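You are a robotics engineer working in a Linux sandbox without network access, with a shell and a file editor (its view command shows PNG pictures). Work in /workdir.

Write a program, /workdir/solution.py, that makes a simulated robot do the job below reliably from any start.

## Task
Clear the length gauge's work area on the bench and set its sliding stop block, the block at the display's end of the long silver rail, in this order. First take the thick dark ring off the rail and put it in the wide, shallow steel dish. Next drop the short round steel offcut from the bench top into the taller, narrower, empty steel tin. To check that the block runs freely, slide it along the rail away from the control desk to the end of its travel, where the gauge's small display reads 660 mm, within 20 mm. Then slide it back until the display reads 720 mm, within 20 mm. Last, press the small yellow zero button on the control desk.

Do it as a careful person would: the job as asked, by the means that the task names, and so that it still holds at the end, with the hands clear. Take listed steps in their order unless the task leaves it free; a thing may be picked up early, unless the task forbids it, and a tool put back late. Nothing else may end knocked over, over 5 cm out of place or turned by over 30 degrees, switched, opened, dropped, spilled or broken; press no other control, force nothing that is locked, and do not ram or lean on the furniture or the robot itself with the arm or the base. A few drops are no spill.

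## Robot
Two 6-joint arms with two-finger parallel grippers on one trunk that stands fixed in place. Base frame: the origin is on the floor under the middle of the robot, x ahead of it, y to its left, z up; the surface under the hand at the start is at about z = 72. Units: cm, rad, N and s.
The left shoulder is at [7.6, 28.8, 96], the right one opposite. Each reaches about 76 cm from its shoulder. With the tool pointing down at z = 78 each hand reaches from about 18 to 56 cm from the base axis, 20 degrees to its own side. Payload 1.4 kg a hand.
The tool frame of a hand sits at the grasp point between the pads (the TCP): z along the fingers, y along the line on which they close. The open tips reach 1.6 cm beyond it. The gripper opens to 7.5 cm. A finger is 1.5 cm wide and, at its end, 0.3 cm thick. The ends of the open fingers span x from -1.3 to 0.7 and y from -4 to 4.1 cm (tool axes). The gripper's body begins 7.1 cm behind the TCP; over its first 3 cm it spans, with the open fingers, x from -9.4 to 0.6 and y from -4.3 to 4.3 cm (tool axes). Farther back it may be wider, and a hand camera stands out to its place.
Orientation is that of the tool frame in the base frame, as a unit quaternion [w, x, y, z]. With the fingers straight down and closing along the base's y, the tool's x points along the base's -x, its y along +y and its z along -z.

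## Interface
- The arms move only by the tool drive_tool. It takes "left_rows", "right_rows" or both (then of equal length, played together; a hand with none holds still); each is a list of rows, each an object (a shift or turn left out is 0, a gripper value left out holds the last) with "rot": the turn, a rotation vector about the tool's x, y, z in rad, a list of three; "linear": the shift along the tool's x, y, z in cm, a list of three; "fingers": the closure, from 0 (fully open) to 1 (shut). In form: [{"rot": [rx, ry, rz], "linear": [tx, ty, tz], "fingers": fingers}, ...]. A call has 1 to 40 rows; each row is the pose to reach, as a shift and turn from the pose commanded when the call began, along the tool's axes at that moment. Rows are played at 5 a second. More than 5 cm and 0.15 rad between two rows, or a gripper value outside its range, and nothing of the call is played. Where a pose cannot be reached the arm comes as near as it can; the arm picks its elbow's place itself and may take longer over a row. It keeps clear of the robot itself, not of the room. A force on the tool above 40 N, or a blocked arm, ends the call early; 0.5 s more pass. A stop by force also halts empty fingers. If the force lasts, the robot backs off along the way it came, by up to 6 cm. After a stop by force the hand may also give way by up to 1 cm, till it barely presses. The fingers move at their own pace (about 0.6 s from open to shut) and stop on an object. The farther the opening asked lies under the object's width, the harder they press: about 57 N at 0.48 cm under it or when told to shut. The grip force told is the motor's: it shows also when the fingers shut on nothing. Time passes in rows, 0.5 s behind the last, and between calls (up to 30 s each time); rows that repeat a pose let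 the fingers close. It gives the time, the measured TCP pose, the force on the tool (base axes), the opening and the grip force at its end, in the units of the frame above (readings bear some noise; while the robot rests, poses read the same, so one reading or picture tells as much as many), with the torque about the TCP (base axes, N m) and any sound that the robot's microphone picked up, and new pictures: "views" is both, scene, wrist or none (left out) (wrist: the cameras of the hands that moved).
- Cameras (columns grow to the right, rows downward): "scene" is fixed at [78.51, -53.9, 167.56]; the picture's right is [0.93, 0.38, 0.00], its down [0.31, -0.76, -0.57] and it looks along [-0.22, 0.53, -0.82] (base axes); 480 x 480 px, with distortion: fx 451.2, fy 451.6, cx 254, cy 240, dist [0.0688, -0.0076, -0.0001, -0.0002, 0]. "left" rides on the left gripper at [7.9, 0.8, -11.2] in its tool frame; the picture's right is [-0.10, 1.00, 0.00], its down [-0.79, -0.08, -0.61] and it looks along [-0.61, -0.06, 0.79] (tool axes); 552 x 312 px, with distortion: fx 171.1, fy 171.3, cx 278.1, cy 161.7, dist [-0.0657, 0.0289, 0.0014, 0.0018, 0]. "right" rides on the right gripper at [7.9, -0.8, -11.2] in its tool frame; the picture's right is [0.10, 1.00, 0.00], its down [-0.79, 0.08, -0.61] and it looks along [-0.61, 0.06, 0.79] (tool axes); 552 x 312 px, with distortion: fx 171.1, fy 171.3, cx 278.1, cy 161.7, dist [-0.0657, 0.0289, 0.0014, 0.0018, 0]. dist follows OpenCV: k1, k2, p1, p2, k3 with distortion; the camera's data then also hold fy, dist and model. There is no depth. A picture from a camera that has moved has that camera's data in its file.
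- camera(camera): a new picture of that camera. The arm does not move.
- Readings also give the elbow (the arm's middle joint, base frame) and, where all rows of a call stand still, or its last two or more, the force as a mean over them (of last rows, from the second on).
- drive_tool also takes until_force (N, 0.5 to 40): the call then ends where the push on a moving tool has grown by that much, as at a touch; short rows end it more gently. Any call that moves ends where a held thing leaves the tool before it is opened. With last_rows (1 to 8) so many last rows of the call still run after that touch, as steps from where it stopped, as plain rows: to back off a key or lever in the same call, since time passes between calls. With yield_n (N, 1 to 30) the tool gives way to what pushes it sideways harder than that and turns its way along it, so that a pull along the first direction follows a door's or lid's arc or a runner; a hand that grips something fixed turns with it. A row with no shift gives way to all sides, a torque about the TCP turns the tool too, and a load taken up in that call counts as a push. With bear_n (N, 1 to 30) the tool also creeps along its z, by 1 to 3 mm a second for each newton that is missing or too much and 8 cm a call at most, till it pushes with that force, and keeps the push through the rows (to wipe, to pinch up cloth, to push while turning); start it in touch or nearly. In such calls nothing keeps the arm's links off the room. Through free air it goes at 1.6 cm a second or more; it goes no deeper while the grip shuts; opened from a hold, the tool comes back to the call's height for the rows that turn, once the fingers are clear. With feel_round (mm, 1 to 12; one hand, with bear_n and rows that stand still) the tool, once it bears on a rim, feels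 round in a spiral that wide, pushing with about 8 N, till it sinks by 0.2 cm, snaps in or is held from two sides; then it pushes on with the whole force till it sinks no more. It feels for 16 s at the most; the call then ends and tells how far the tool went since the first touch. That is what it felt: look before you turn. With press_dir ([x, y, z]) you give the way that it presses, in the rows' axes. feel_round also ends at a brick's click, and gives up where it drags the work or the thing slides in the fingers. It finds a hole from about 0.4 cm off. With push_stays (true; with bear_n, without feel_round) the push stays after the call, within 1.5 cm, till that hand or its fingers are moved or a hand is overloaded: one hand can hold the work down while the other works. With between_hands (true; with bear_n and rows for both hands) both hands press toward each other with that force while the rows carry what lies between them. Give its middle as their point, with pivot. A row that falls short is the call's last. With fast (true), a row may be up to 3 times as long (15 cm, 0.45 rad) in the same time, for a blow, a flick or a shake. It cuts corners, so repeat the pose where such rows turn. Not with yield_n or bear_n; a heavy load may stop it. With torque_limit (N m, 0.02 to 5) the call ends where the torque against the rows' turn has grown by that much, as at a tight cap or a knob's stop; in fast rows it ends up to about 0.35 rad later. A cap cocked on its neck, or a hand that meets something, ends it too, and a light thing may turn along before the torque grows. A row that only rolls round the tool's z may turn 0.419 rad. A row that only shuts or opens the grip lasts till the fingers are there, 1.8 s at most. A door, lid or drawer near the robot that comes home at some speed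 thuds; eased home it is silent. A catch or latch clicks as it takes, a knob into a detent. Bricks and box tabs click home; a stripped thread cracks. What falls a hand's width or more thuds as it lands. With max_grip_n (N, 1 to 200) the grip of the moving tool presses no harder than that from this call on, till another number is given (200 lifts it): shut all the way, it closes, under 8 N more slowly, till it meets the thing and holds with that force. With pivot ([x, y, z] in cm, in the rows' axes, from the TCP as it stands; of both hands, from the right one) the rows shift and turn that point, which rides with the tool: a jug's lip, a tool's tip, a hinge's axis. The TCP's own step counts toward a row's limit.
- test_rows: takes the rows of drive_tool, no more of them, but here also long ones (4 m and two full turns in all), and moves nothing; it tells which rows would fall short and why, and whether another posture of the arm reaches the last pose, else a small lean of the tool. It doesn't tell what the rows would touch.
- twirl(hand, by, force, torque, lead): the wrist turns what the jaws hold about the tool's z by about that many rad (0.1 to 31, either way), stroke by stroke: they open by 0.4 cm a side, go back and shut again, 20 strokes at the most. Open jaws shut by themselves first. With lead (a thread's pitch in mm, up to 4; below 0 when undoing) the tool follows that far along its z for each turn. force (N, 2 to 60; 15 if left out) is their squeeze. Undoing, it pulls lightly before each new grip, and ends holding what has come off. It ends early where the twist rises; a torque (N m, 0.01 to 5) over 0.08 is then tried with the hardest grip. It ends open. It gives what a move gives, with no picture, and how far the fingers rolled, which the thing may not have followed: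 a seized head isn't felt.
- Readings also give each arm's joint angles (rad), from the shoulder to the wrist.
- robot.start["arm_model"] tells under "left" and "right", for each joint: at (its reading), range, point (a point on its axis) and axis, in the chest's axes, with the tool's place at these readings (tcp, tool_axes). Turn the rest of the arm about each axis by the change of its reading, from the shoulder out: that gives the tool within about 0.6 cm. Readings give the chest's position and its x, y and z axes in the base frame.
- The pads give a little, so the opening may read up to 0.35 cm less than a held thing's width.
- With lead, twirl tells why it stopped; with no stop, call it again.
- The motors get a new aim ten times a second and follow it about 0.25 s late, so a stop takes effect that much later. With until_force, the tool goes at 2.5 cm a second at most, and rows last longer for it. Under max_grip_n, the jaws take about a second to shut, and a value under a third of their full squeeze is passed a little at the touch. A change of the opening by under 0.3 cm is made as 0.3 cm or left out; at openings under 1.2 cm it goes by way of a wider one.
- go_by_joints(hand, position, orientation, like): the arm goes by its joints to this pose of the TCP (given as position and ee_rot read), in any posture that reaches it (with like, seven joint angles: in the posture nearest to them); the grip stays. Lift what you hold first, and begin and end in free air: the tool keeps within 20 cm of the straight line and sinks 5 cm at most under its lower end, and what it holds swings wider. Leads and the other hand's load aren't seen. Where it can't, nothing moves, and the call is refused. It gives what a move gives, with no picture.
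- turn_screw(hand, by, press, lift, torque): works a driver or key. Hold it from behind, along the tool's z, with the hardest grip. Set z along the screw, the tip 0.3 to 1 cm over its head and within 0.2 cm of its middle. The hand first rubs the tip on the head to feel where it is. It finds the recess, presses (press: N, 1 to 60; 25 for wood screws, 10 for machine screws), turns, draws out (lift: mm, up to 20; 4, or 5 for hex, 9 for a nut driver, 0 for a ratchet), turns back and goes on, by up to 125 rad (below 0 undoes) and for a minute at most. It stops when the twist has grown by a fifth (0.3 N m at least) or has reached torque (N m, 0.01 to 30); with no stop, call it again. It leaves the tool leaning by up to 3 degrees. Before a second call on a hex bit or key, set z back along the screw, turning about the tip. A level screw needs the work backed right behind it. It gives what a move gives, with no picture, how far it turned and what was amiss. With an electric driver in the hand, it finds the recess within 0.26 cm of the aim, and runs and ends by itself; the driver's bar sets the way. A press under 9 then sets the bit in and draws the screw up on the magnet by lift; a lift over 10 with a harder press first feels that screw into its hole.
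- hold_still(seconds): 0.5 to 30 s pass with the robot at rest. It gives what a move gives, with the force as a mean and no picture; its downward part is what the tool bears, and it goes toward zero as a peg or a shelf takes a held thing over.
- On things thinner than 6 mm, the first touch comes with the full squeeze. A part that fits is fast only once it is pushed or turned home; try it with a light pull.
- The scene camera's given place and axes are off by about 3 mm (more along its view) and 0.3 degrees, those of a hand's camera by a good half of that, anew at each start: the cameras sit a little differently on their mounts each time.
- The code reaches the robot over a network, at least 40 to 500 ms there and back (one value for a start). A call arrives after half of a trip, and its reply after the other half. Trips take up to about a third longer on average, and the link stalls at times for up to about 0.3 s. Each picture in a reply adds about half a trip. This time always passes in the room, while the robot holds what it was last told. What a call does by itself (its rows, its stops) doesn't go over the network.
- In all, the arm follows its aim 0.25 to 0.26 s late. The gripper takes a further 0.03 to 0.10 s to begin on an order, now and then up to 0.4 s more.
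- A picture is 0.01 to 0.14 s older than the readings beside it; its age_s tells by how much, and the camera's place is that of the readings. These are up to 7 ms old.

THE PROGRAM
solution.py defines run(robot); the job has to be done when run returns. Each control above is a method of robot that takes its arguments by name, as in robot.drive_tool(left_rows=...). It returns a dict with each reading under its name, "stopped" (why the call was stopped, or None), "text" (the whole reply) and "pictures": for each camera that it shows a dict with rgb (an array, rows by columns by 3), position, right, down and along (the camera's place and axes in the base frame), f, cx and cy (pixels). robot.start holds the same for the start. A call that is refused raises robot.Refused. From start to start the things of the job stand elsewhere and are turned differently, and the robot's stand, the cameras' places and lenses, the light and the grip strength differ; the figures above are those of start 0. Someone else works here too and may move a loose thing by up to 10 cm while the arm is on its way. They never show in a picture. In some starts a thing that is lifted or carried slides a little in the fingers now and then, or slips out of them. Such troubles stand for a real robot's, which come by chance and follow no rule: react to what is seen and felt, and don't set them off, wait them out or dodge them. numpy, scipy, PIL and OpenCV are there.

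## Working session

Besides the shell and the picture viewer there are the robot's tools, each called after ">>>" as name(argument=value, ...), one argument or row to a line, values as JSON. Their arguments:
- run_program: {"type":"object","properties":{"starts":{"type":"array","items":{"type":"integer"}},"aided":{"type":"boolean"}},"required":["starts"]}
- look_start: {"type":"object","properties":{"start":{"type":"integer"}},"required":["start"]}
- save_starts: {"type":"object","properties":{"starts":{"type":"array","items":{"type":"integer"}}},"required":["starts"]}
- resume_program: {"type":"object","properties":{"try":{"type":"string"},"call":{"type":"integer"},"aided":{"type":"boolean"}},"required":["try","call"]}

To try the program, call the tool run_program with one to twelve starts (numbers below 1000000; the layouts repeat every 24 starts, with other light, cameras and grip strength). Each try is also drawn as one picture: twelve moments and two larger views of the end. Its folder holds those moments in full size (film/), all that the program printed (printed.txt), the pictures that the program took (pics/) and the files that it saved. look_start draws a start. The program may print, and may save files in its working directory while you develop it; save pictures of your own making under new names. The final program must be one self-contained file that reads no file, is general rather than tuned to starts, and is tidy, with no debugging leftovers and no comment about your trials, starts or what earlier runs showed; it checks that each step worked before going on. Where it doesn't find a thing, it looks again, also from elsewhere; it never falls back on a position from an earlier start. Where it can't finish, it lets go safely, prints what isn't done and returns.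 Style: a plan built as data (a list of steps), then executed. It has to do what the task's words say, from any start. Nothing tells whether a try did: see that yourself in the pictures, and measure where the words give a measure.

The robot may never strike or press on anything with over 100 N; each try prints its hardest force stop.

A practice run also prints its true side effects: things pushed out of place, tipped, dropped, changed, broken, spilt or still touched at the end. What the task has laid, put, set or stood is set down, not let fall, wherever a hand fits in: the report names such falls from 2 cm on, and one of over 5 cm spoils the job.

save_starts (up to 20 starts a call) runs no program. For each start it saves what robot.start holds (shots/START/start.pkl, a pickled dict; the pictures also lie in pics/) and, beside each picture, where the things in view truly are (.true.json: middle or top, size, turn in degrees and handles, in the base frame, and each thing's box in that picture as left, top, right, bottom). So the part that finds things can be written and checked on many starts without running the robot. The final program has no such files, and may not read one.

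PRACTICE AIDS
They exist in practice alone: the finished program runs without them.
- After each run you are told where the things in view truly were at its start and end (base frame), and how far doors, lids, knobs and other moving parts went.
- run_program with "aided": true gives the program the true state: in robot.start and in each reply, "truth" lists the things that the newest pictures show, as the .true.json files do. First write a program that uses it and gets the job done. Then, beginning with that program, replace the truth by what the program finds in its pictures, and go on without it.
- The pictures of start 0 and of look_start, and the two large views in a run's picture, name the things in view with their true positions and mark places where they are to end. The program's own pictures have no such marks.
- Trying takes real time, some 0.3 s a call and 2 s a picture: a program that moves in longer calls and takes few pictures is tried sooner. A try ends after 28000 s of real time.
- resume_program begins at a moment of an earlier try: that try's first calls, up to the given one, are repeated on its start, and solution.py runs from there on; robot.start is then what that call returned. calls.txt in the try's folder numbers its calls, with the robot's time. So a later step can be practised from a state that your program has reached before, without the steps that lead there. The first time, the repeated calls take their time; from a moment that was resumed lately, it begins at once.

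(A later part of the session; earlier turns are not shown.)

```bash
cd /workdir; ls; wc -l src/*; cat src/p1_model.py src/p2_kin.py
```

```text
dev
final.py
pics
runs
shots
solution.py
src
start0
tmp
    3 src/build.sh
   80 src/dev.py
  138 src/p1_model.py
   75 src/p2_kin.py
  250 src/p3_vision.py
  121 src/p4_arm.py
  268 src/p5_cell.py
  296 src/p6_steps.py
 1231 total
"""Clear the length gauge's work area, set its stop block and press the zero button.

The gauge (rail, display, control desk, racks) is one rigid fixture. Its outline is fitted to
each picture, which tells both where it stands and where a hand truly is. Loose things are
found by their outlines just before they are used. Lengths are in cm, and places are in the
gauge's frame: origin under the block's home, y toward the desk, x away from the robot's side.
"""
import functools
import itertools
from collections import namedtuple

import cv2
import numpy as np
from scipy.spatial.transform import Rotation

UP = np.array([0.0, 0.0, 1.0])


class Failed(Exception):
    """A step cannot be finished."""


class Interrupted(Exception):
    """A move was cut short, or the thing in the hand was lost."""


# ---------------------------------------------------------------- shapes

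BENCH, RAIL, DESK = 72.0, 73.6, 77.95
BENCH_AREA = (-56.0, 10.5, -80.0, 54.0)
RAIL_BOX = (-3.5, 3.5, -81.0, 5.9, RAIL)
DESK_BOX = (-17.4, 10.5, 10.0, 54.2, DESK)
DISPLAY_BOX = (-9.9, -3.55, -4.05, 6.8, 74.85)
REST_BOXES = [(-2.3, 2.3, y - 1.6, y + 1.6, 76.4) for y in (-24.0, -64.0)]
RACK_BOXES = [(-32.5, -8.45, y - 1.75, y + 1.75, 75.5) for y in (-20.05, -63.8)]
WALL_BOXES = [(11.0, 60.0, -200.0, 200.0, 110.0), (-200.0, 200.0, -200.0, -82.0, 100.0)]
BOXES = [RAIL_BOX, DESK_BOX, DISPLAY_BOX, (-2.6, 2.6, -81.0, -76.0, 78.0)] + REST_BOXES + RACK_BOXES
EMERGENCY_STOP = (-10.0, 14.7, 2.0, 82.0)
ZERO_BUTTON = (-1.5, 22.0, 1.1, 79.5)
OTHER_BUTTONS = [(-11.4, y, 1.3, 79.5) for y in (22.0, 28.5, 35.0)] + [(-1.5, y, 1.1, 79.5) for y in (28.5, 35.0)]
SWITCHES = [(x, y, 2.2, 81.5) for x in (-11.4, -1.5, 8.0) for y in (42.5, 49.5)]
POSTS = [EMERGENCY_STOP] + OTHER_BUTTONS + SWITCHES
BLOCK_BOX = (-2.5, 2.5, -2.0, 2.0, 77.7)
KNOB_RADIUS, KNOB_MIDDLE = 1.5, 80.0
TRAVEL_END, END_READING = -10.0, 660.0

ROBOT_BEAM = (-20.0, 14.0, -45.0, 45.0, 84.0)  # in the base frame

# weight in N; sure is the least fit of its outline at which a thing counts as seen
Kind = namedtuple("Kind", "radius height weight sure")
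KINDS = {
    "dish": Kind(7.55, 4.2, 0.0, 0.45),
    "tin": Kind(4.6, 7.0, 0.0, 0.5),
    "block": Kind(KNOB_RADIUS, 7.0, 0.0, 0.35),
    "ring": Kind(2.58, 2.4, 3.1, 0.55),
    "offcut": Kind(1.05, 1.4, 0.4, 0.6),
}
Vessel = namedtuple("Vessel", "floor inner_radius")
VESSELS = {"dish": Vessel(73.0, 6.3), "tin": Vessel(72.3, 4.15)}


def frame(axes=np.eye(3), origin=(0.0, 0.0, 0.0)):
    """Homogeneous transforms from (stacks of) axes and origins."""
    axes, origin = np.asarray(axes), np.asarray(origin)
    out = np.zeros(np.broadcast_shapes(axes.shape[:-2], origin.shape[:-1]) + (4, 4))
    out[..., :3, :3], out[..., :3, 3], out[..., 3, 3] = axes, origin, 1.0
    return out


def turn(vector):
    return Rotation.from_rotvec(vector).as_matrix()


def angle_between(a, b):
    """The angle between the axes of (stacks of) poses."""
    return np.arccos(np.clip(((a[..., :3, :3] * b[..., :3, :3]).sum((-1, -2)) - 1) / 2, -1, 1))


def apply(pose, points):
    """Points (n, 3) carried by one pose or by a stack of poses."""
    return np.asarray(points) @ np.swapaxes(pose[..., :3, :3], -1, -2) + pose[..., None, :3, 3]


def shifted(pose, by):
    return frame(origin=by) @ pose


def vectors(*parts):
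    return np.stack(np.broadcast_arrays(*parts), -1)


def length(v):
    return np.linalg.norm(v, axis=-1)


def dot(a, b):
    return (a * b).sum(-1)


def inside(points, box, margin=0.0):
    x, y = points[..., 0], points[..., 1]
    return (x > box[0] - margin) & (x < box[1] + margin) & (y > box[2] - margin) & (y < box[3] + margin)


def distance(points, boxes, posts, hoops=()):
    """Signed distance to boxes (x0, x1, y0, y1, top), posts (x, y, r, top) and hoops (x, y, r0, r1, top)."""
    x, y, z = np.moveaxis(points, -1, 0)

    def gap(a, b):
        return np.hypot(np.maximum(a, 0), np.maximum(b, 0)) + np.minimum(np.maximum(a, b), 0)

    gaps = itertools.chain(
        (gap(gap(np.maximum(x0 - x, x - x1), np.maximum(y0 - y, y - y1)), z - top) for x0, x1, y0, y1, top in boxes),
        (gap(np.hypot(x - cx, y - cy) - r, z - top) for cx, cy, r, top in posts),
        (gap(np.abs(np.hypot(x - cx, y - cy) - (r0 + r1) / 2) - (r1 - r0) / 2, z - top) for cx, cy, r0, r1, top in hoops))
    return functools.reduce(np.minimum, gaps, np.full(z.shape, 99.0))


def blocked(eye, points, boxes, posts, shrink=0.2):
    """Whether the sight line from the eye to each point passes through a solid."""
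    ray = points - eye + 1e-6
    hit = np.zeros(ray.shape[:-1], bool)
    for solid in list(boxes) + list(posts):
        spans = [((0.0 - eye[2]) / ray[..., 2], (solid[-1] - shrink - eye[2]) / ray[..., 2])]
        if len(solid) == 5:
            spans += [((solid[2 * i] + shrink - eye[i]) / ray[..., i],
                       (solid[2 * i + 1] - shrink - eye[i]) / ray[..., i]) for i in (0, 1)]
        else:
            flat, to = ray[..., :2], np.array(solid[:2]) - eye[:2]
            middle = flat @ to / dot(flat, flat)
            half = np.sqrt(np.maximum(middle ** 2 - (to @ to - (solid[2] - shrink) ** 2) / dot(flat, flat), 0))
            spans.append((middle - half, middle + half))
        enter = np.max([np.minimum(*span) for span in spans], 0)
        leave = np.min([np.maximum(*span) for span in spans], 0)
        hit |= np.maximum(enter, 0) < np.minimum(leave, 1)
    return hit


# ---------------------------------------------------------------- the arm's geometry

SIDES = {"left": 1, "right": -1}
SHOULDER_OUT, UPPER_ARM, FOREARM, ELBOW_BEND, WRIST = 2.0, 26.4, 25.224, 0.2402, 7.4
TOOL_ALONG, TOOL_ACROSS = 16.63, 4.4
FULL_OPENING, TIP = 7.5, 1.6
# A finger's sections: z, lowest x and thickness, in tool axes. Its straight edge lies at x = 0.6.
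FINGER = [(1.6, -0.6, 0.2), (0.8, -1.4, 0.35), (0.0, -2.2, 0.5), (-1.0, -3.3, 0.7), (-2.0, -4.6, 0.9),
          (-3.0, -6.2, 1.5), (-4.0, -9.4, 2.0), (-5.2, -9.4, 2.4), (-6.5, -9.4, 2.4)]
FINGER_EDGE = 0.6


def arm_base(side):
    return np.array([6.0, 30.0 * side, 96.0])


def tool_axes(azimuth, pitch, roll):
    """Tool axes for fingers that point along the azimuth and pitch down; at roll 0 the camera is below."""
    out = vectors(np.cos(azimuth), np.sin(azimuth), 0.0)
    pitch, roll = np.asarray(pitch)[..., None], np.asarray(roll)[..., None]
    z, below = np.cos(pitch) * out - np.sin(pitch) * UP, -np.sin(pitch) * out - np.cos(pitch) * UP
    x = np.cos(roll) * below + np.sin(roll) * np.cross(z, below)
    return np.stack(np.broadcast_arrays(x, np.cross(z, x), z), -1)


def joints_for(side, pose):
    """The six joint angles for tool poses, and how far the wrist then is from the shoulder."""
    x, z = pose[..., :3, 0], pose[..., :3, 2]
    to = pose[..., :3, 3] - TOOL_ALONG * z - TOOL_ACROSS * x - arm_base(side)
    azimuth = np.arctan2(to[..., 1], to[..., 0])
    out = vectors(np.cos(azimuth), np.sin(azimuth), 0.0)
    yaw, pitch = np.arcsin(dot(z, np.cross(UP, out))), np.arctan2(-z[..., 2], dot(z, out))
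    ahead, above = dot(to, out) - SHOULDER_OUT - WRIST * np.cos(pitch), to[..., 2] + WRIST * np.sin(pitch)
    span = np.hypot(ahead, above)
    bend = np.arccos(np.clip((span ** 2 - UPPER_ARM ** 2 - FOREARM ** 2) / (2 * UPPER_ARM * FOREARM), -1, 1))
    rise = np.arctan2(above, ahead) + np.arctan2(FOREARM * np.sin(bend), UPPER_ARM + FOREARM * np.cos(bend))
    below = tool_axes(azimuth, pitch, 0.0)[..., 0]
    roll = np.arctan2(dot(x, np.cross(z, below)), dot(x, below))
    elbow = bend + ELBOW_BEND
    return vectors(-side * azimuth, np.pi / 2 - rise, elbow, pitch + rise - elbow,
                   np.pi / 2 + side * yaw, -side * roll), span


def chain(side, q):
    """The tool pose at these joint angles, and the places of the shoulder, elbow and wrist joints."""
    def along(pitch):
        return tool_axes(-side * q[0], pitch, 0.0)[:, 2]

    lean = q[1] + q[2] - np.pi / 2
    shoulder = arm_base(side) + SHOULDER_OUT * along(0.0)
    elbow = shoulder + UPPER_ARM * along(q[1] - np.pi / 2)
    wrist = elbow + FOREARM * along(lean - ELBOW_BEND)
    axes = tool_axes(-side * q[0], lean + q[3], 0.0)
    axes = axes @ turn([-side * (q[4] - np.pi / 2), 0, 0]) @ turn([0, 0, -side * q[5]])
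    tcp = wrist + WRIST * along(lean + q[3]) + axes @ [TOOL_ACROSS, 0.0, TOOL_ALONG]
    return frame(axes, tcp), np.array([shoulder, elbow, wrist])


def ball(centre, radius):
    """Points on a sphere."""
    corners = np.array([c for c in itertools.product((-1, 0, 1), repeat=3) if 0 < np.abs(c).sum() < 3])
    return centre + radius * corners / length(corners)[:, None]


def hand_parts(side, opening):
    """Point clouds of the two fingers, the gripper's body, its motor and the camera, in tool axes."""
    fingers = [np.array([(x, sign * (opening / 2 + y), z) for z, low, thickness in FINGER for y in (0, thickness)
                         for x in np.linspace(FINGER_EDGE, low, 2 + int((FINGER_EDGE - low) / 2.5))])
               for sign in (-1, 1)]
    body = np.array(list(itertools.product(np.linspace(-9.4, 0.6, 5), np.linspace(-4.3, 4.3, 5), (-6.8, -10.5))))
    motor = np.vstack([ball(np.array([-TOOL_ACROSS, 0.0, z]), 3.1) for z in (-14.0, -21.0)])
    mount = np.array([(x, y, -12.4) for x in np.arange(0.0, 7.5, 1.5) for y in (-0.8, 0.8)])
    return fingers + [body, motor, np.vstack([mount, ball(np.array([8.6, 0.9 * side, -12.2]), 1.7)])]
```

```bash
cd /workdir; cat src/p3_vision.py src/p4_arm.py
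```

```text
# ---------------------------------------------------------------- outlines

# An edge point is a row (x, y, z, tangent x, y, z, polarity). Polarity is +1 where the inside of
# the outline is the brighter side, -1 where it is the darker one and 0 where it may be either.
EDGE_STEP = 0.2


def segment(a, b, polarity=0):
    a, b = np.array(a, float), np.array(b, float)
    n = max(2, int(length(b - a) / EDGE_STEP))
    share = (np.arange(n)[:, None] + 0.5) / n
    return np.c_[a + share * (b - a), np.tile((b - a) / length(b - a), (n, 1)), np.full(n, polarity)]


def rectangle(x0, x1, y0, y1, z, polarity=0):
    corners = [(x0, y0, z), (x1, y0, z), (x1, y1, z), (x0, y1, z)]
    return np.vstack([segment(corners[i - 1], corners[i], polarity) for i in range(4)])


def uprights(x0, x1, y0, y1, top, bottom):
    return np.vstack([segment((x, y, bottom), (x, y, top)) for x in (x0, x1) for y in (y0, y1)])


def rim(places, radius, height, angles, polarity=0):
    """Edge points on level circles round each of the places."""
    cos, sin = np.cos(angles), np.sin(angles)
    x, y, z = np.moveaxis(np.asarray(places, float)[..., None, :], -1, 0)
    return vectors(x + radius * cos, y + radius * sin, z + height, -sin, cos, 0.0, polarity)


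def circle(x, y, radius, z, polarity=0):
    return rim((x, y, z), radius, 0.0, np.arange(0, 2 * np.pi, EDGE_STEP / radius), polarity)


GAUGE_EDGES = np.vstack(
    [rectangle(*RAIL_BOX, 1), rectangle(*RAIL_BOX[:4], BENCH), rectangle(*DESK_BOX, 1),
     rectangle(*DESK_BOX[:4], BENCH), rectangle(*DISPLAY_BOX), rectangle(-8.49, -5.07, -2.84, 5.73, 75.04, 1),
     rectangle(1.28, 6.5, 19.8, 37.16, 78.33, -1), circle(*EMERGENCY_STOP[:2], 3.43, 78.24),
     circle(*EMERGENCY_STOP[:3], 81.5), circle(*ZERO_BUTTON)]
    + [circle(*button) for button in OTHER_BUTTONS]
    + [rectangle(*box[:4], 72.4, -1) for box in RACK_BOXES] + [rectangle(*box) for box in REST_BOXES])
BLOCK_EDGES = np.vstack([rectangle(*BLOCK_BOX), rectangle(*BLOCK_BOX[:4], RAIL), uprights(*BLOCK_BOX, RAIL)])


# Round things: their level edges (part, radius, height, polarity), then their wall's two ends.
ROUND_EDGES = {
    "ring": ([("all", 2.56, 2.4, 0), ("all", 1.14, 2.4, 0), ("near", 2.58, 0.0, -1)], (2.58, 0.0), (2.58, 2.4)),
    "offcut": ([("all", 1.02, 1.35, 1), ("near", 1.05, 0.0, -1)], (1.05, 0.0), (1.05, 1.3)),
    "tin": ([("all", 4.62, 7.0, 1), ("near", 4.15, 7.0, -1), ("near", 3.95, 0.0, 0)], (3.95, 0.0), (4.4, 7.0)),
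    "dish": ([("all", 7.5, 4.2, 0), ("far", 6.25, 1.5, 0)], (6.6, 1.5), (7.4, 4.0)),
    "block": ([("all", KNOB_RADIUS, 7.0, 0), ("near", KNOB_RADIUS, 5.8, -1)], (KNOB_RADIUS, 5.8), (KNOB_RADIUS, 7.0)),
}


def outline(name, places, eye, count=None):
    """Edge points (..., m, 7) of a thing standing at each of the places, with count of them to a full circle."""
    places = np.asarray(places, float)
    levels, low, high = ROUND_EDGES[name]
    step = 2 * np.pi * high[0] / count if count else EDGE_STEP
    to = eye[:2] - places[..., None, :2]
    bearing = np.arctan2(to[..., 1], to[..., 0])
    tangent = np.arccos(np.minimum(high[0] / length(to), 1.0))
    parts = []
    for part, radius, height, polarity in levels:
        middle, half = {"all": (0.0, np.pi), "near": (0.0, 0.85 * tangent), "far": (np.pi, 1.2)}[part]
        n = int((6.3 if part == "all" else 2.5) * radius / step)
        parts.append(rim(places, radius, height, bearing + middle + half * (2 * np.arange(n) + 1 - n) / n, polarity))
    n = max(1, int(0.7 * (high[1] - low[1]) / step))
    radius, height = (a + (b - a) * (np.arange(n) + 0.5) / n for a, b in zip(low, high))
    for sign in (-1, 1):
        parts.append(rim(places, radius, height, bearing + sign * tangent))
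        parts[-1][..., 3:6] = UP
    if name == "block":
        edges = BLOCK_EDGES[::max(1, int(step / EDGE_STEP))]
        edges = edges[~blocked(eye - places.reshape(-1, 3).mean(0) * [1, 1, 0], edges[:, :3], [BLOCK_BOX], [])]
        parts.append(edges + (places[..., :2] @ np.eye(2, 7))[..., None, :])
    return np.concatenate(parts, -2)


# ---------------------------------------------------------------- pictures


class View:
    """A picture with its camera's pose, and a measure of how well edges fit it."""

    def __init__(self, picture, from_base, robot_parts):
        self.rgb = picture["rgb"]
        self.focal = np.array([picture["f"], picture.get("fy", picture["f"])])
        self.centre = np.array([picture["cx"], picture["cy"]])
        self.dist = np.array(picture.get("dist", np.zeros(5)), float)
        axes = np.stack([picture["right"], picture["down"], picture["along"]], 1)
        self.pose = frame(axes, picture["position"])
        self.free = np.ones(self.rgb.shape[:2], np.uint8)
        for part in robot_parts:
            part = part[(part - self.eye) @ axes[:, 2] > 1.0]
            if len(part) > 2:
                cv2.fillConvexPoly(self.free, cv2.convexHull(self.pixels(part).astype(np.int32)), 0)
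        self.free = cv2.erode(self.free, np.ones((7, 7), np.uint8))
        self.pose = from_base @ self.pose

        image = cv2.GaussianBlur(np.log(self.rgb.astype(np.float32) / 255 + 0.25), (0, 0), 0.6)
        slope = cv2.Sobel(image, -1, 1, 0, scale=1 / 8) + 1j * cv2.Sobel(image, -1, 0, 1, scale=1 / 8)
        energy = (np.abs(slope) ** 2).mean(2)
        noise, grey = 0.012 ** 2 + 4 * np.quantile(energy, 0.25), slope.mean(2)

        def field(scale):
            either, brighter = (slope ** 2).mean(2) * scale, grey * np.abs(grey) * scale
            return np.dstack([either.real, either.imag, brighter.real, brighter.imag]).astype(np.float32)

        # The crests of the edges tell where an outline lies; their flanks too tell whether it is there.
        self.crests = field(self.free / (cv2.dilate(energy, np.ones((5, 5))) + noise))
        self.fields = {0.0: field(self.free / (energy + noise))}

    @property
    def eye(self):
        return self.pose[:3, 3]

    def project(self, local):
        flat = local[..., :2] / np.maximum(local[..., 2:], 1e-2)
        x, y = flat[..., 0], flat[..., 1]
        r2 = np.minimum(x * x + y * y, 5.0)
        k1, k2, p1, p2, k3 = self.dist
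        radial = 1 + r2 * (k1 + r2 * (k2 + r2 * k3)) + np.clip(2 * (p1 * y + p2 * x), -0.1, 0.1)
        return vectors(x * radial + p2 * r2, y * radial + p1 * r2) * self.focal + self.centre

    def pixels(self, points):
        return self.project((points - self.eye) @ self.pose[:3, :3])

    def on_level(self, pixels, z):
        """Where the pixels' rays meet the level z; rays that miss it are left out."""
        flat = cv2.undistortPoints(((pixels - self.centre) / self.focal)[:, None], np.eye(3), self.dist)[:, 0]
        rays = np.c_[flat, np.ones(len(flat))] @ self.pose[:3, :3].T
        rays = rays[rays[:, 2] * (z - self.eye[2]) > 1e-3]
        return self.eye + rays * (z - self.eye[2]) / rays[:, 2:]

    def shows(self, points, solids):
        """Whether each point is in the picture, and hidden by neither the robot nor a solid."""
        u, v = np.moveaxis(self.pixels(points), -1, 0)
        rows, columns = self.free.shape
        within = (u > 1) & (u < columns - 2) & (v > 1) & (v < rows - 2)
        free = self.free[np.where(within, v, 0).astype(int), np.where(within, u, 0).astype(int)] > 0
        return within & free & ~blocked(self.eye, points, *solids)

    def probes(self, edges):
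        """The edges' pixels, the field values that they call for, and their pixels per cm."""
        at = self.pixels(edges[..., :3])
        step = (self.pixels(edges[..., :3] + 0.01 * edges[..., 3:6]) - at) * 100
        stretch = length(step) + 1e-9
        normal, polarity = (step[..., 1] - 1j * step[..., 0]) / stretch, edges[..., 6]
        either = normal ** 2 * (polarity == 0)
        return at, vectors(either.real, either.imag, normal.real * polarity, normal.imag * polarity), stretch

    def match(self, pixels, wanted, blur):
        """About 1 for each of the (n, m) pixels that lies on an edge such as the wanted one, else about 0."""
        if blur not in self.fields:
            self.fields[blur] = cv2.GaussianBlur(self.crests, (0, 0), blur) * np.hypot(1, blur / 0.8).item()
        pixels = pixels.astype(np.float32)
        found = [cv2.remap(self.fields[blur], pixels[i:i + 30000], None, cv2.INTER_LINEAR)
                 for i in range(0, len(pixels), 30000)]
        return dot(np.vstack(found), wanted)

    def fit(self, edges, blur, solids=None):
        """How well each of a stack of outlines fits; hidden parts count half against it."""
        at, wanted, _ = self.probes(edges)
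        seen = self.shows(edges[..., :3], solids) if solids else np.ones(at.shape[:2])
        return (self.match(at, wanted, blur) * seen).sum(1) / (0.5 + 0.5 * seen).sum(1)

    def align(self, edges, pivot, spread, first_blur):
        """Correct the camera's pose so that the edges fit; gives the correction and the quality of the fit.

        The correction turns about the pivot; spread is its expected size (three turns, three shifts).
        """
        def corrections(x):
            axes = turn(x[:, :3] * spread[:3])
            return frame(axes, pivot - axes @ pivot + x[:, 3:] * spread[3:])

        def pixels(x):
            return self.project(apply(np.linalg.inv(corrections(x) @ self.pose), edges[:, :3]))

        random = np.random.default_rng(0)
        if len(edges) < 20:
            return np.eye(4), 0.0
        run = np.cumsum(np.minimum(self.probes(edges)[2] * EDGE_STEP, 4.0))
        edges = edges[np.unique(np.searchsorted(run, np.arange(0, run[-1], max(3.0, run[-1] / 400))))]
        wanted = self.probes(edges)[1]
        slopes = (pixels(0.01 * np.eye(6)) - pixels(np.zeros((1, 6)))).reshape(6, -1) * 100
        stiffness = slopes @ slopes.T / len(edges)
        best = np.zeros((1, 6))
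        stages = [(first_blur, 100.0, 2500)] + [(max(0.7, first_blur * 0.68 ** i), first_blur * 0.62 ** (i - 1), 500)
                                                for i in range(1, 9)]
        for blur, scatter, count in stages:
            noise = random.multivariate_normal(np.zeros(6), np.linalg.inv(np.eye(6) + stiffness / scatter ** 2), count)
            x = np.vstack([best, best[random.integers(len(best), size=count)] + noise])
            cost = 0.5 * dot(x, x) - self.match(pixels(x), wanted, blur).sum(1)
            best = x[np.argsort(cost)[:count // 30]]
        correction = corrections(best[:8].mean(0, keepdims=True))[0]
        self.pose = correction @ self.pose
        return correction, self.fit(edges[None], 0.0)[0]

    def places_on(self, level, height):
        """Places on a level for things of this height, dense enough to cover the picture."""
        grid = vectors(*np.meshgrid(*(np.arange(0, n, 1.7) for n in self.free.shape[::-1])))
        return self.on_level(grid.reshape(-1, 2), level + height) - height * UP

    def search(self, name, places, solids):
        """The best place for the thing near one of these, and how well it fits there."""
        places = places[self.shows(places + KINDS[name].height * UP, solids)]
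        if not len(places):
            return None, 0.0
        places = places[np.argsort(-self.fit(outline(name, places, self.eye, 18), 1.2))[:4000]]
        places = places[np.argsort(-self.fit(outline(name, places, self.eye, 36), 1.2, solids))]
        peaks = []
        while len(places) and len(peaks) < 25:
            peaks.append(places[0])
            places = places[length(places - places[0]) > 1.0]
        peaks = np.array(peaks)
        around = np.array([(x, y, 0.0) for x in ((0,) if name == "block" else (-1, 0, 1)) for y in (-1, 0, 1)])
        for reach, blur in ((0.4, 1.5), (0.25, 1.2), (0.15, 1.2), (0.1, 0.7), (0.05, 0.7)):
            trials = peaks[:, None] + reach * around
            fits = self.fit(outline(name, trials.reshape(-1, 3), self.eye, 48), blur, solids)
            peaks = trials[np.arange(len(peaks)), fits.reshape(len(peaks), -1).argmax(1)]
        fits = self.fit(outline(name, peaks, self.eye, 48), 0.0, solids)
        return peaks[fits.argmax()], fits.max()


def find_gauge(view):
    """The gauge's most likely pose in the frame that the view is given in, or None.

    Each red spot is tried as the emergency stop, with the gauge turned all ways round it.
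    """
    colour = cv2.GaussianBlur(view.rgb.astype(np.float32), (0, 0), 2.0)
    colour /= np.median(colour, (0, 1))
    red = (colour[..., 0] - colour[..., 1:].max(2)) / (colour.sum(2) + 0.5) * view.free
    rows, columns = np.nonzero((red == cv2.dilate(red, np.ones((15, 15)))) & (red > 0.08))
    spots = view.on_level(np.c_[columns, rows][np.argsort(-red[rows, columns])].astype(float), 81.5) if len(rows) else []
    spots = [spot for spot in spots if spot[0] > 0 and length(spot[:2]) < 110][:8]
    if not spots:
        return None
    best = np.array([(x, y, a) for x, y, _ in spots for a in np.arange(0, 2 * np.pi, 0.015)])
    edges, random = GAUGE_EDGES[::10], np.random.default_rng(0)
    for blur, scatter in ((3.0, 0.0), (2.0, 0.6), (1.5, 0.3), (1.0, 0.15), (0.7, 0.08)):
        x = best if not scatter else np.repeat(best, 20, 0) + random.normal(size=(400, 3)) * scatter * [1, 1, 0.02]
        poses = frame(turn(x[:, 2:] * UP), x * [1, 1, 0]) @ frame(origin=[-EMERGENCY_STOP[0], -EMERGENCY_STOP[1], 0])
        placed = np.concatenate([apply(poses, edges[:, :3]), edges[:, 3:6] @ np.swapaxes(poses[:, :3, :3], 1, 2),
                                 np.broadcast_to(edges[:, 6:], (len(x), len(edges), 1))], -1)
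        fits = view.fit(placed, blur)
        best = x[np.argsort(-fits)[:20]]
    return poses[fits.argmax()]


# ---------------------------------------------------------------- moving an arm

JOINT_STIFFNESS = np.array([80.0, 80.0, 80.0, 20.0, 20.0, 20.0])  # N m per rad
# How far a joint's aim must lead it against friction, when it turns down and when it turns up.
USUAL_LEAD = np.radians([[-0.15, -1.0, -0.5, -0.35, -0.25, -0.25], [0.15, 0.7, 0.5, 0.35, 0.25, 0.25]])
LEAD_RANGE = np.radians([0.5, 1.2, 1.5, 1.2, 0.8, 0.8])
LONGEST_SPAN = 51.15

# A thing in the hand: its middle and its upright axis, in tool axes.
Held = namedtuple("Held", "name middle up")


class Arm:
    """One soft arm, steered joint by joint with its friction and its load allowed for."""

    def __init__(self, robot, hand):
        self.robot, self.hand, self.side = robot, hand, SIDES[hand]
        self.limits = np.delete(robot.start["arm_model"][hand]["range"], 2, 0)
        self.leads = USUAL_LEAD.copy()
        self.lead = np.zeros(6)
        self.error = np.eye(4)  # the true tool pose is the one read, times this
        self.held = None
        self.heard = ""
        self.read(robot.start)
        self.aim = self.joints

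    def read(self, reply):
        self.joints = np.delete(reply[self.hand + "_joint angles"], 2)
        self.opening = reply[self.hand + "_grip_width"]
        self.heard += str(reply.get("heard") or "")

    @property
    def pose(self):
        return chain(self.side, self.joints)[0]

    @property
    def rest(self):
        """The joint angles at which the arm is clear of the bench, of the other arm and of the scene camera."""
        axes = tool_axes(1.05 * self.side, np.pi / 2, 0.0)
        return joints_for(self.side, frame(axes, arm_base(self.side) - 26.0 * axes[:, 0] + 7.0 * UP))[0]

    def reaches(self, poses):
        """Whether the arm reaches each of the poses, and its span there."""
        q, span = joints_for(self.side, poses)
        within = (q > self.limits[:, 0] + 0.08) & (q < self.limits[:, 1] - 0.08)
        return within.all(-1) & (span < LONGEST_SPAN), span

    def parts(self, whole):
        """Point clouds (base frame) of what hides things from its own camera, or of the whole arm."""
        pose, joints = chain(self.side, self.joints)
        parts = hand_parts(self.side, self.opening)[:5 if whole else 4]
        if self.held:
            parts.append(ball(self.held.middle, 1.15 * KINDS[self.held.name].radius))
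        parts = [apply(pose, part) for part in parts]
        joints = np.vstack([joints, apply(pose, [[-TOOL_ACROSS, 0.0, -22.0]])])
        links = [np.vstack([ball(a, r), ball(b, r)]) for a, b, r in zip(joints, joints[1:], (4.5, 4.5, 7.0))]
        return parts + links if whole else parts

    def give(self, q, force):
        """How far the joints give when the tool exerts this force (N, base axes)."""
        tcp = chain(self.side, q)[0][:3, 3]
        levers = np.array([chain(self.side, q + 1e-4 * e)[0][:3, 3] - tcp for e in np.eye(6)]) * 100
        return levers @ force / JOINT_STIFFNESS

    def jump(self, q):
        """Go by the joints through free air. This also sets the commanded pose afresh."""
        pose = chain(self.side, q)[0]
        self.read(self.robot.go_by_joints(
            hand=self.hand, position=pose[:3, 3].tolist(), like=np.insert(q, 2, 0.0).tolist(),
            orientation=np.roll(Rotation.from_matrix(pose[:3, :3]).as_quat(), 1).tolist()))
        self.aim, self.lead = q, np.zeros(6)

    def drive(self, aims, closure=None):
        back = np.linalg.inv(chain(self.side, self.aim)[0])
        steps = [back @ chain(self.side, q)[0] for q in aims]
        rows = [{"linear": step[:3, 3].tolist(), "rot": Rotation.from_matrix(step[:3, :3]).as_rotvec().tolist()}
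                for step in steps]
        if closure is not None:
            rows = [dict(row, fingers=closure) for row in rows]
        reply = self.robot.drive_tool(**{self.hand + "_rows": rows})
        self.read(reply)
        self.aim = aims[-1]
        lost = self.held and abs(self.opening - 2 * KINDS[self.held.name].radius) > 0.8
        if lost:
            self.held = None
        if reply["stopped"]:
            self.jump(joints_for(self.side, shifted(self.pose, 1.5 * UP))[0])
        if lost or reply["stopped"]:
            raise Interrupted("the thing slipped out of the hand" if lost else reply["stopped"])

    def sweep(self, corners, pace):
        """Lead the aim through these joint angles, by at most pace (cm) a row."""
        aims, start = [], self.aim
        for end in corners:
            poses = np.array([chain(self.side, q)[0] for q in np.linspace(start, end, 9)])
            rows = 8 * max(length(np.diff(poses[:, :3, 3], axis=0)).max() / pace,
                           angle_between(poses[1:], poses[:-1]).max() / 0.11)
            aims += list(np.linspace(start, end, int(rows) + 2)[1:])
            start = end
        for i in range(0, len(aims), 24):
            self.drive(aims[i:i + 24] + [aims[-1]] * (i + 24 >= len(aims)))

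    def go(self, goal, pace=1.2, settle=0, learn=True, force=None):
        """Move straight in joint space, then correct up to settle times. Without force, it bears its load."""
        if force is None:
            force = KINDS[self.held.name].weight * UP if self.held else np.zeros(3)
        tcp = chain(self.side, goal)[0][:3, 3]
        for _ in range(settle + 1):
            way, turning = (goal > self.joints).astype(int), np.abs(goal - self.joints) > 0.002
            self.lead = np.where(turning, self.leads[way, range(6)], self.lead)
            self.sweep([q + self.lead + self.give(q, force) for q in (self.joints, goal)], pace)
            if learn:
                self.leads[way, range(6)] += turning * (goal - self.joints)
                self.leads = np.clip(self.leads, USUAL_LEAD - LEAD_RANGE, USUAL_LEAD + LEAD_RANGE)
            if length(self.pose[:3, 3] - tcp) < 0.25:
                break

    def grip(self, opening):
        self.drive([self.aim] * 4, float(np.clip(1 - opening / FULL_OPENING, 0, 1)))
```

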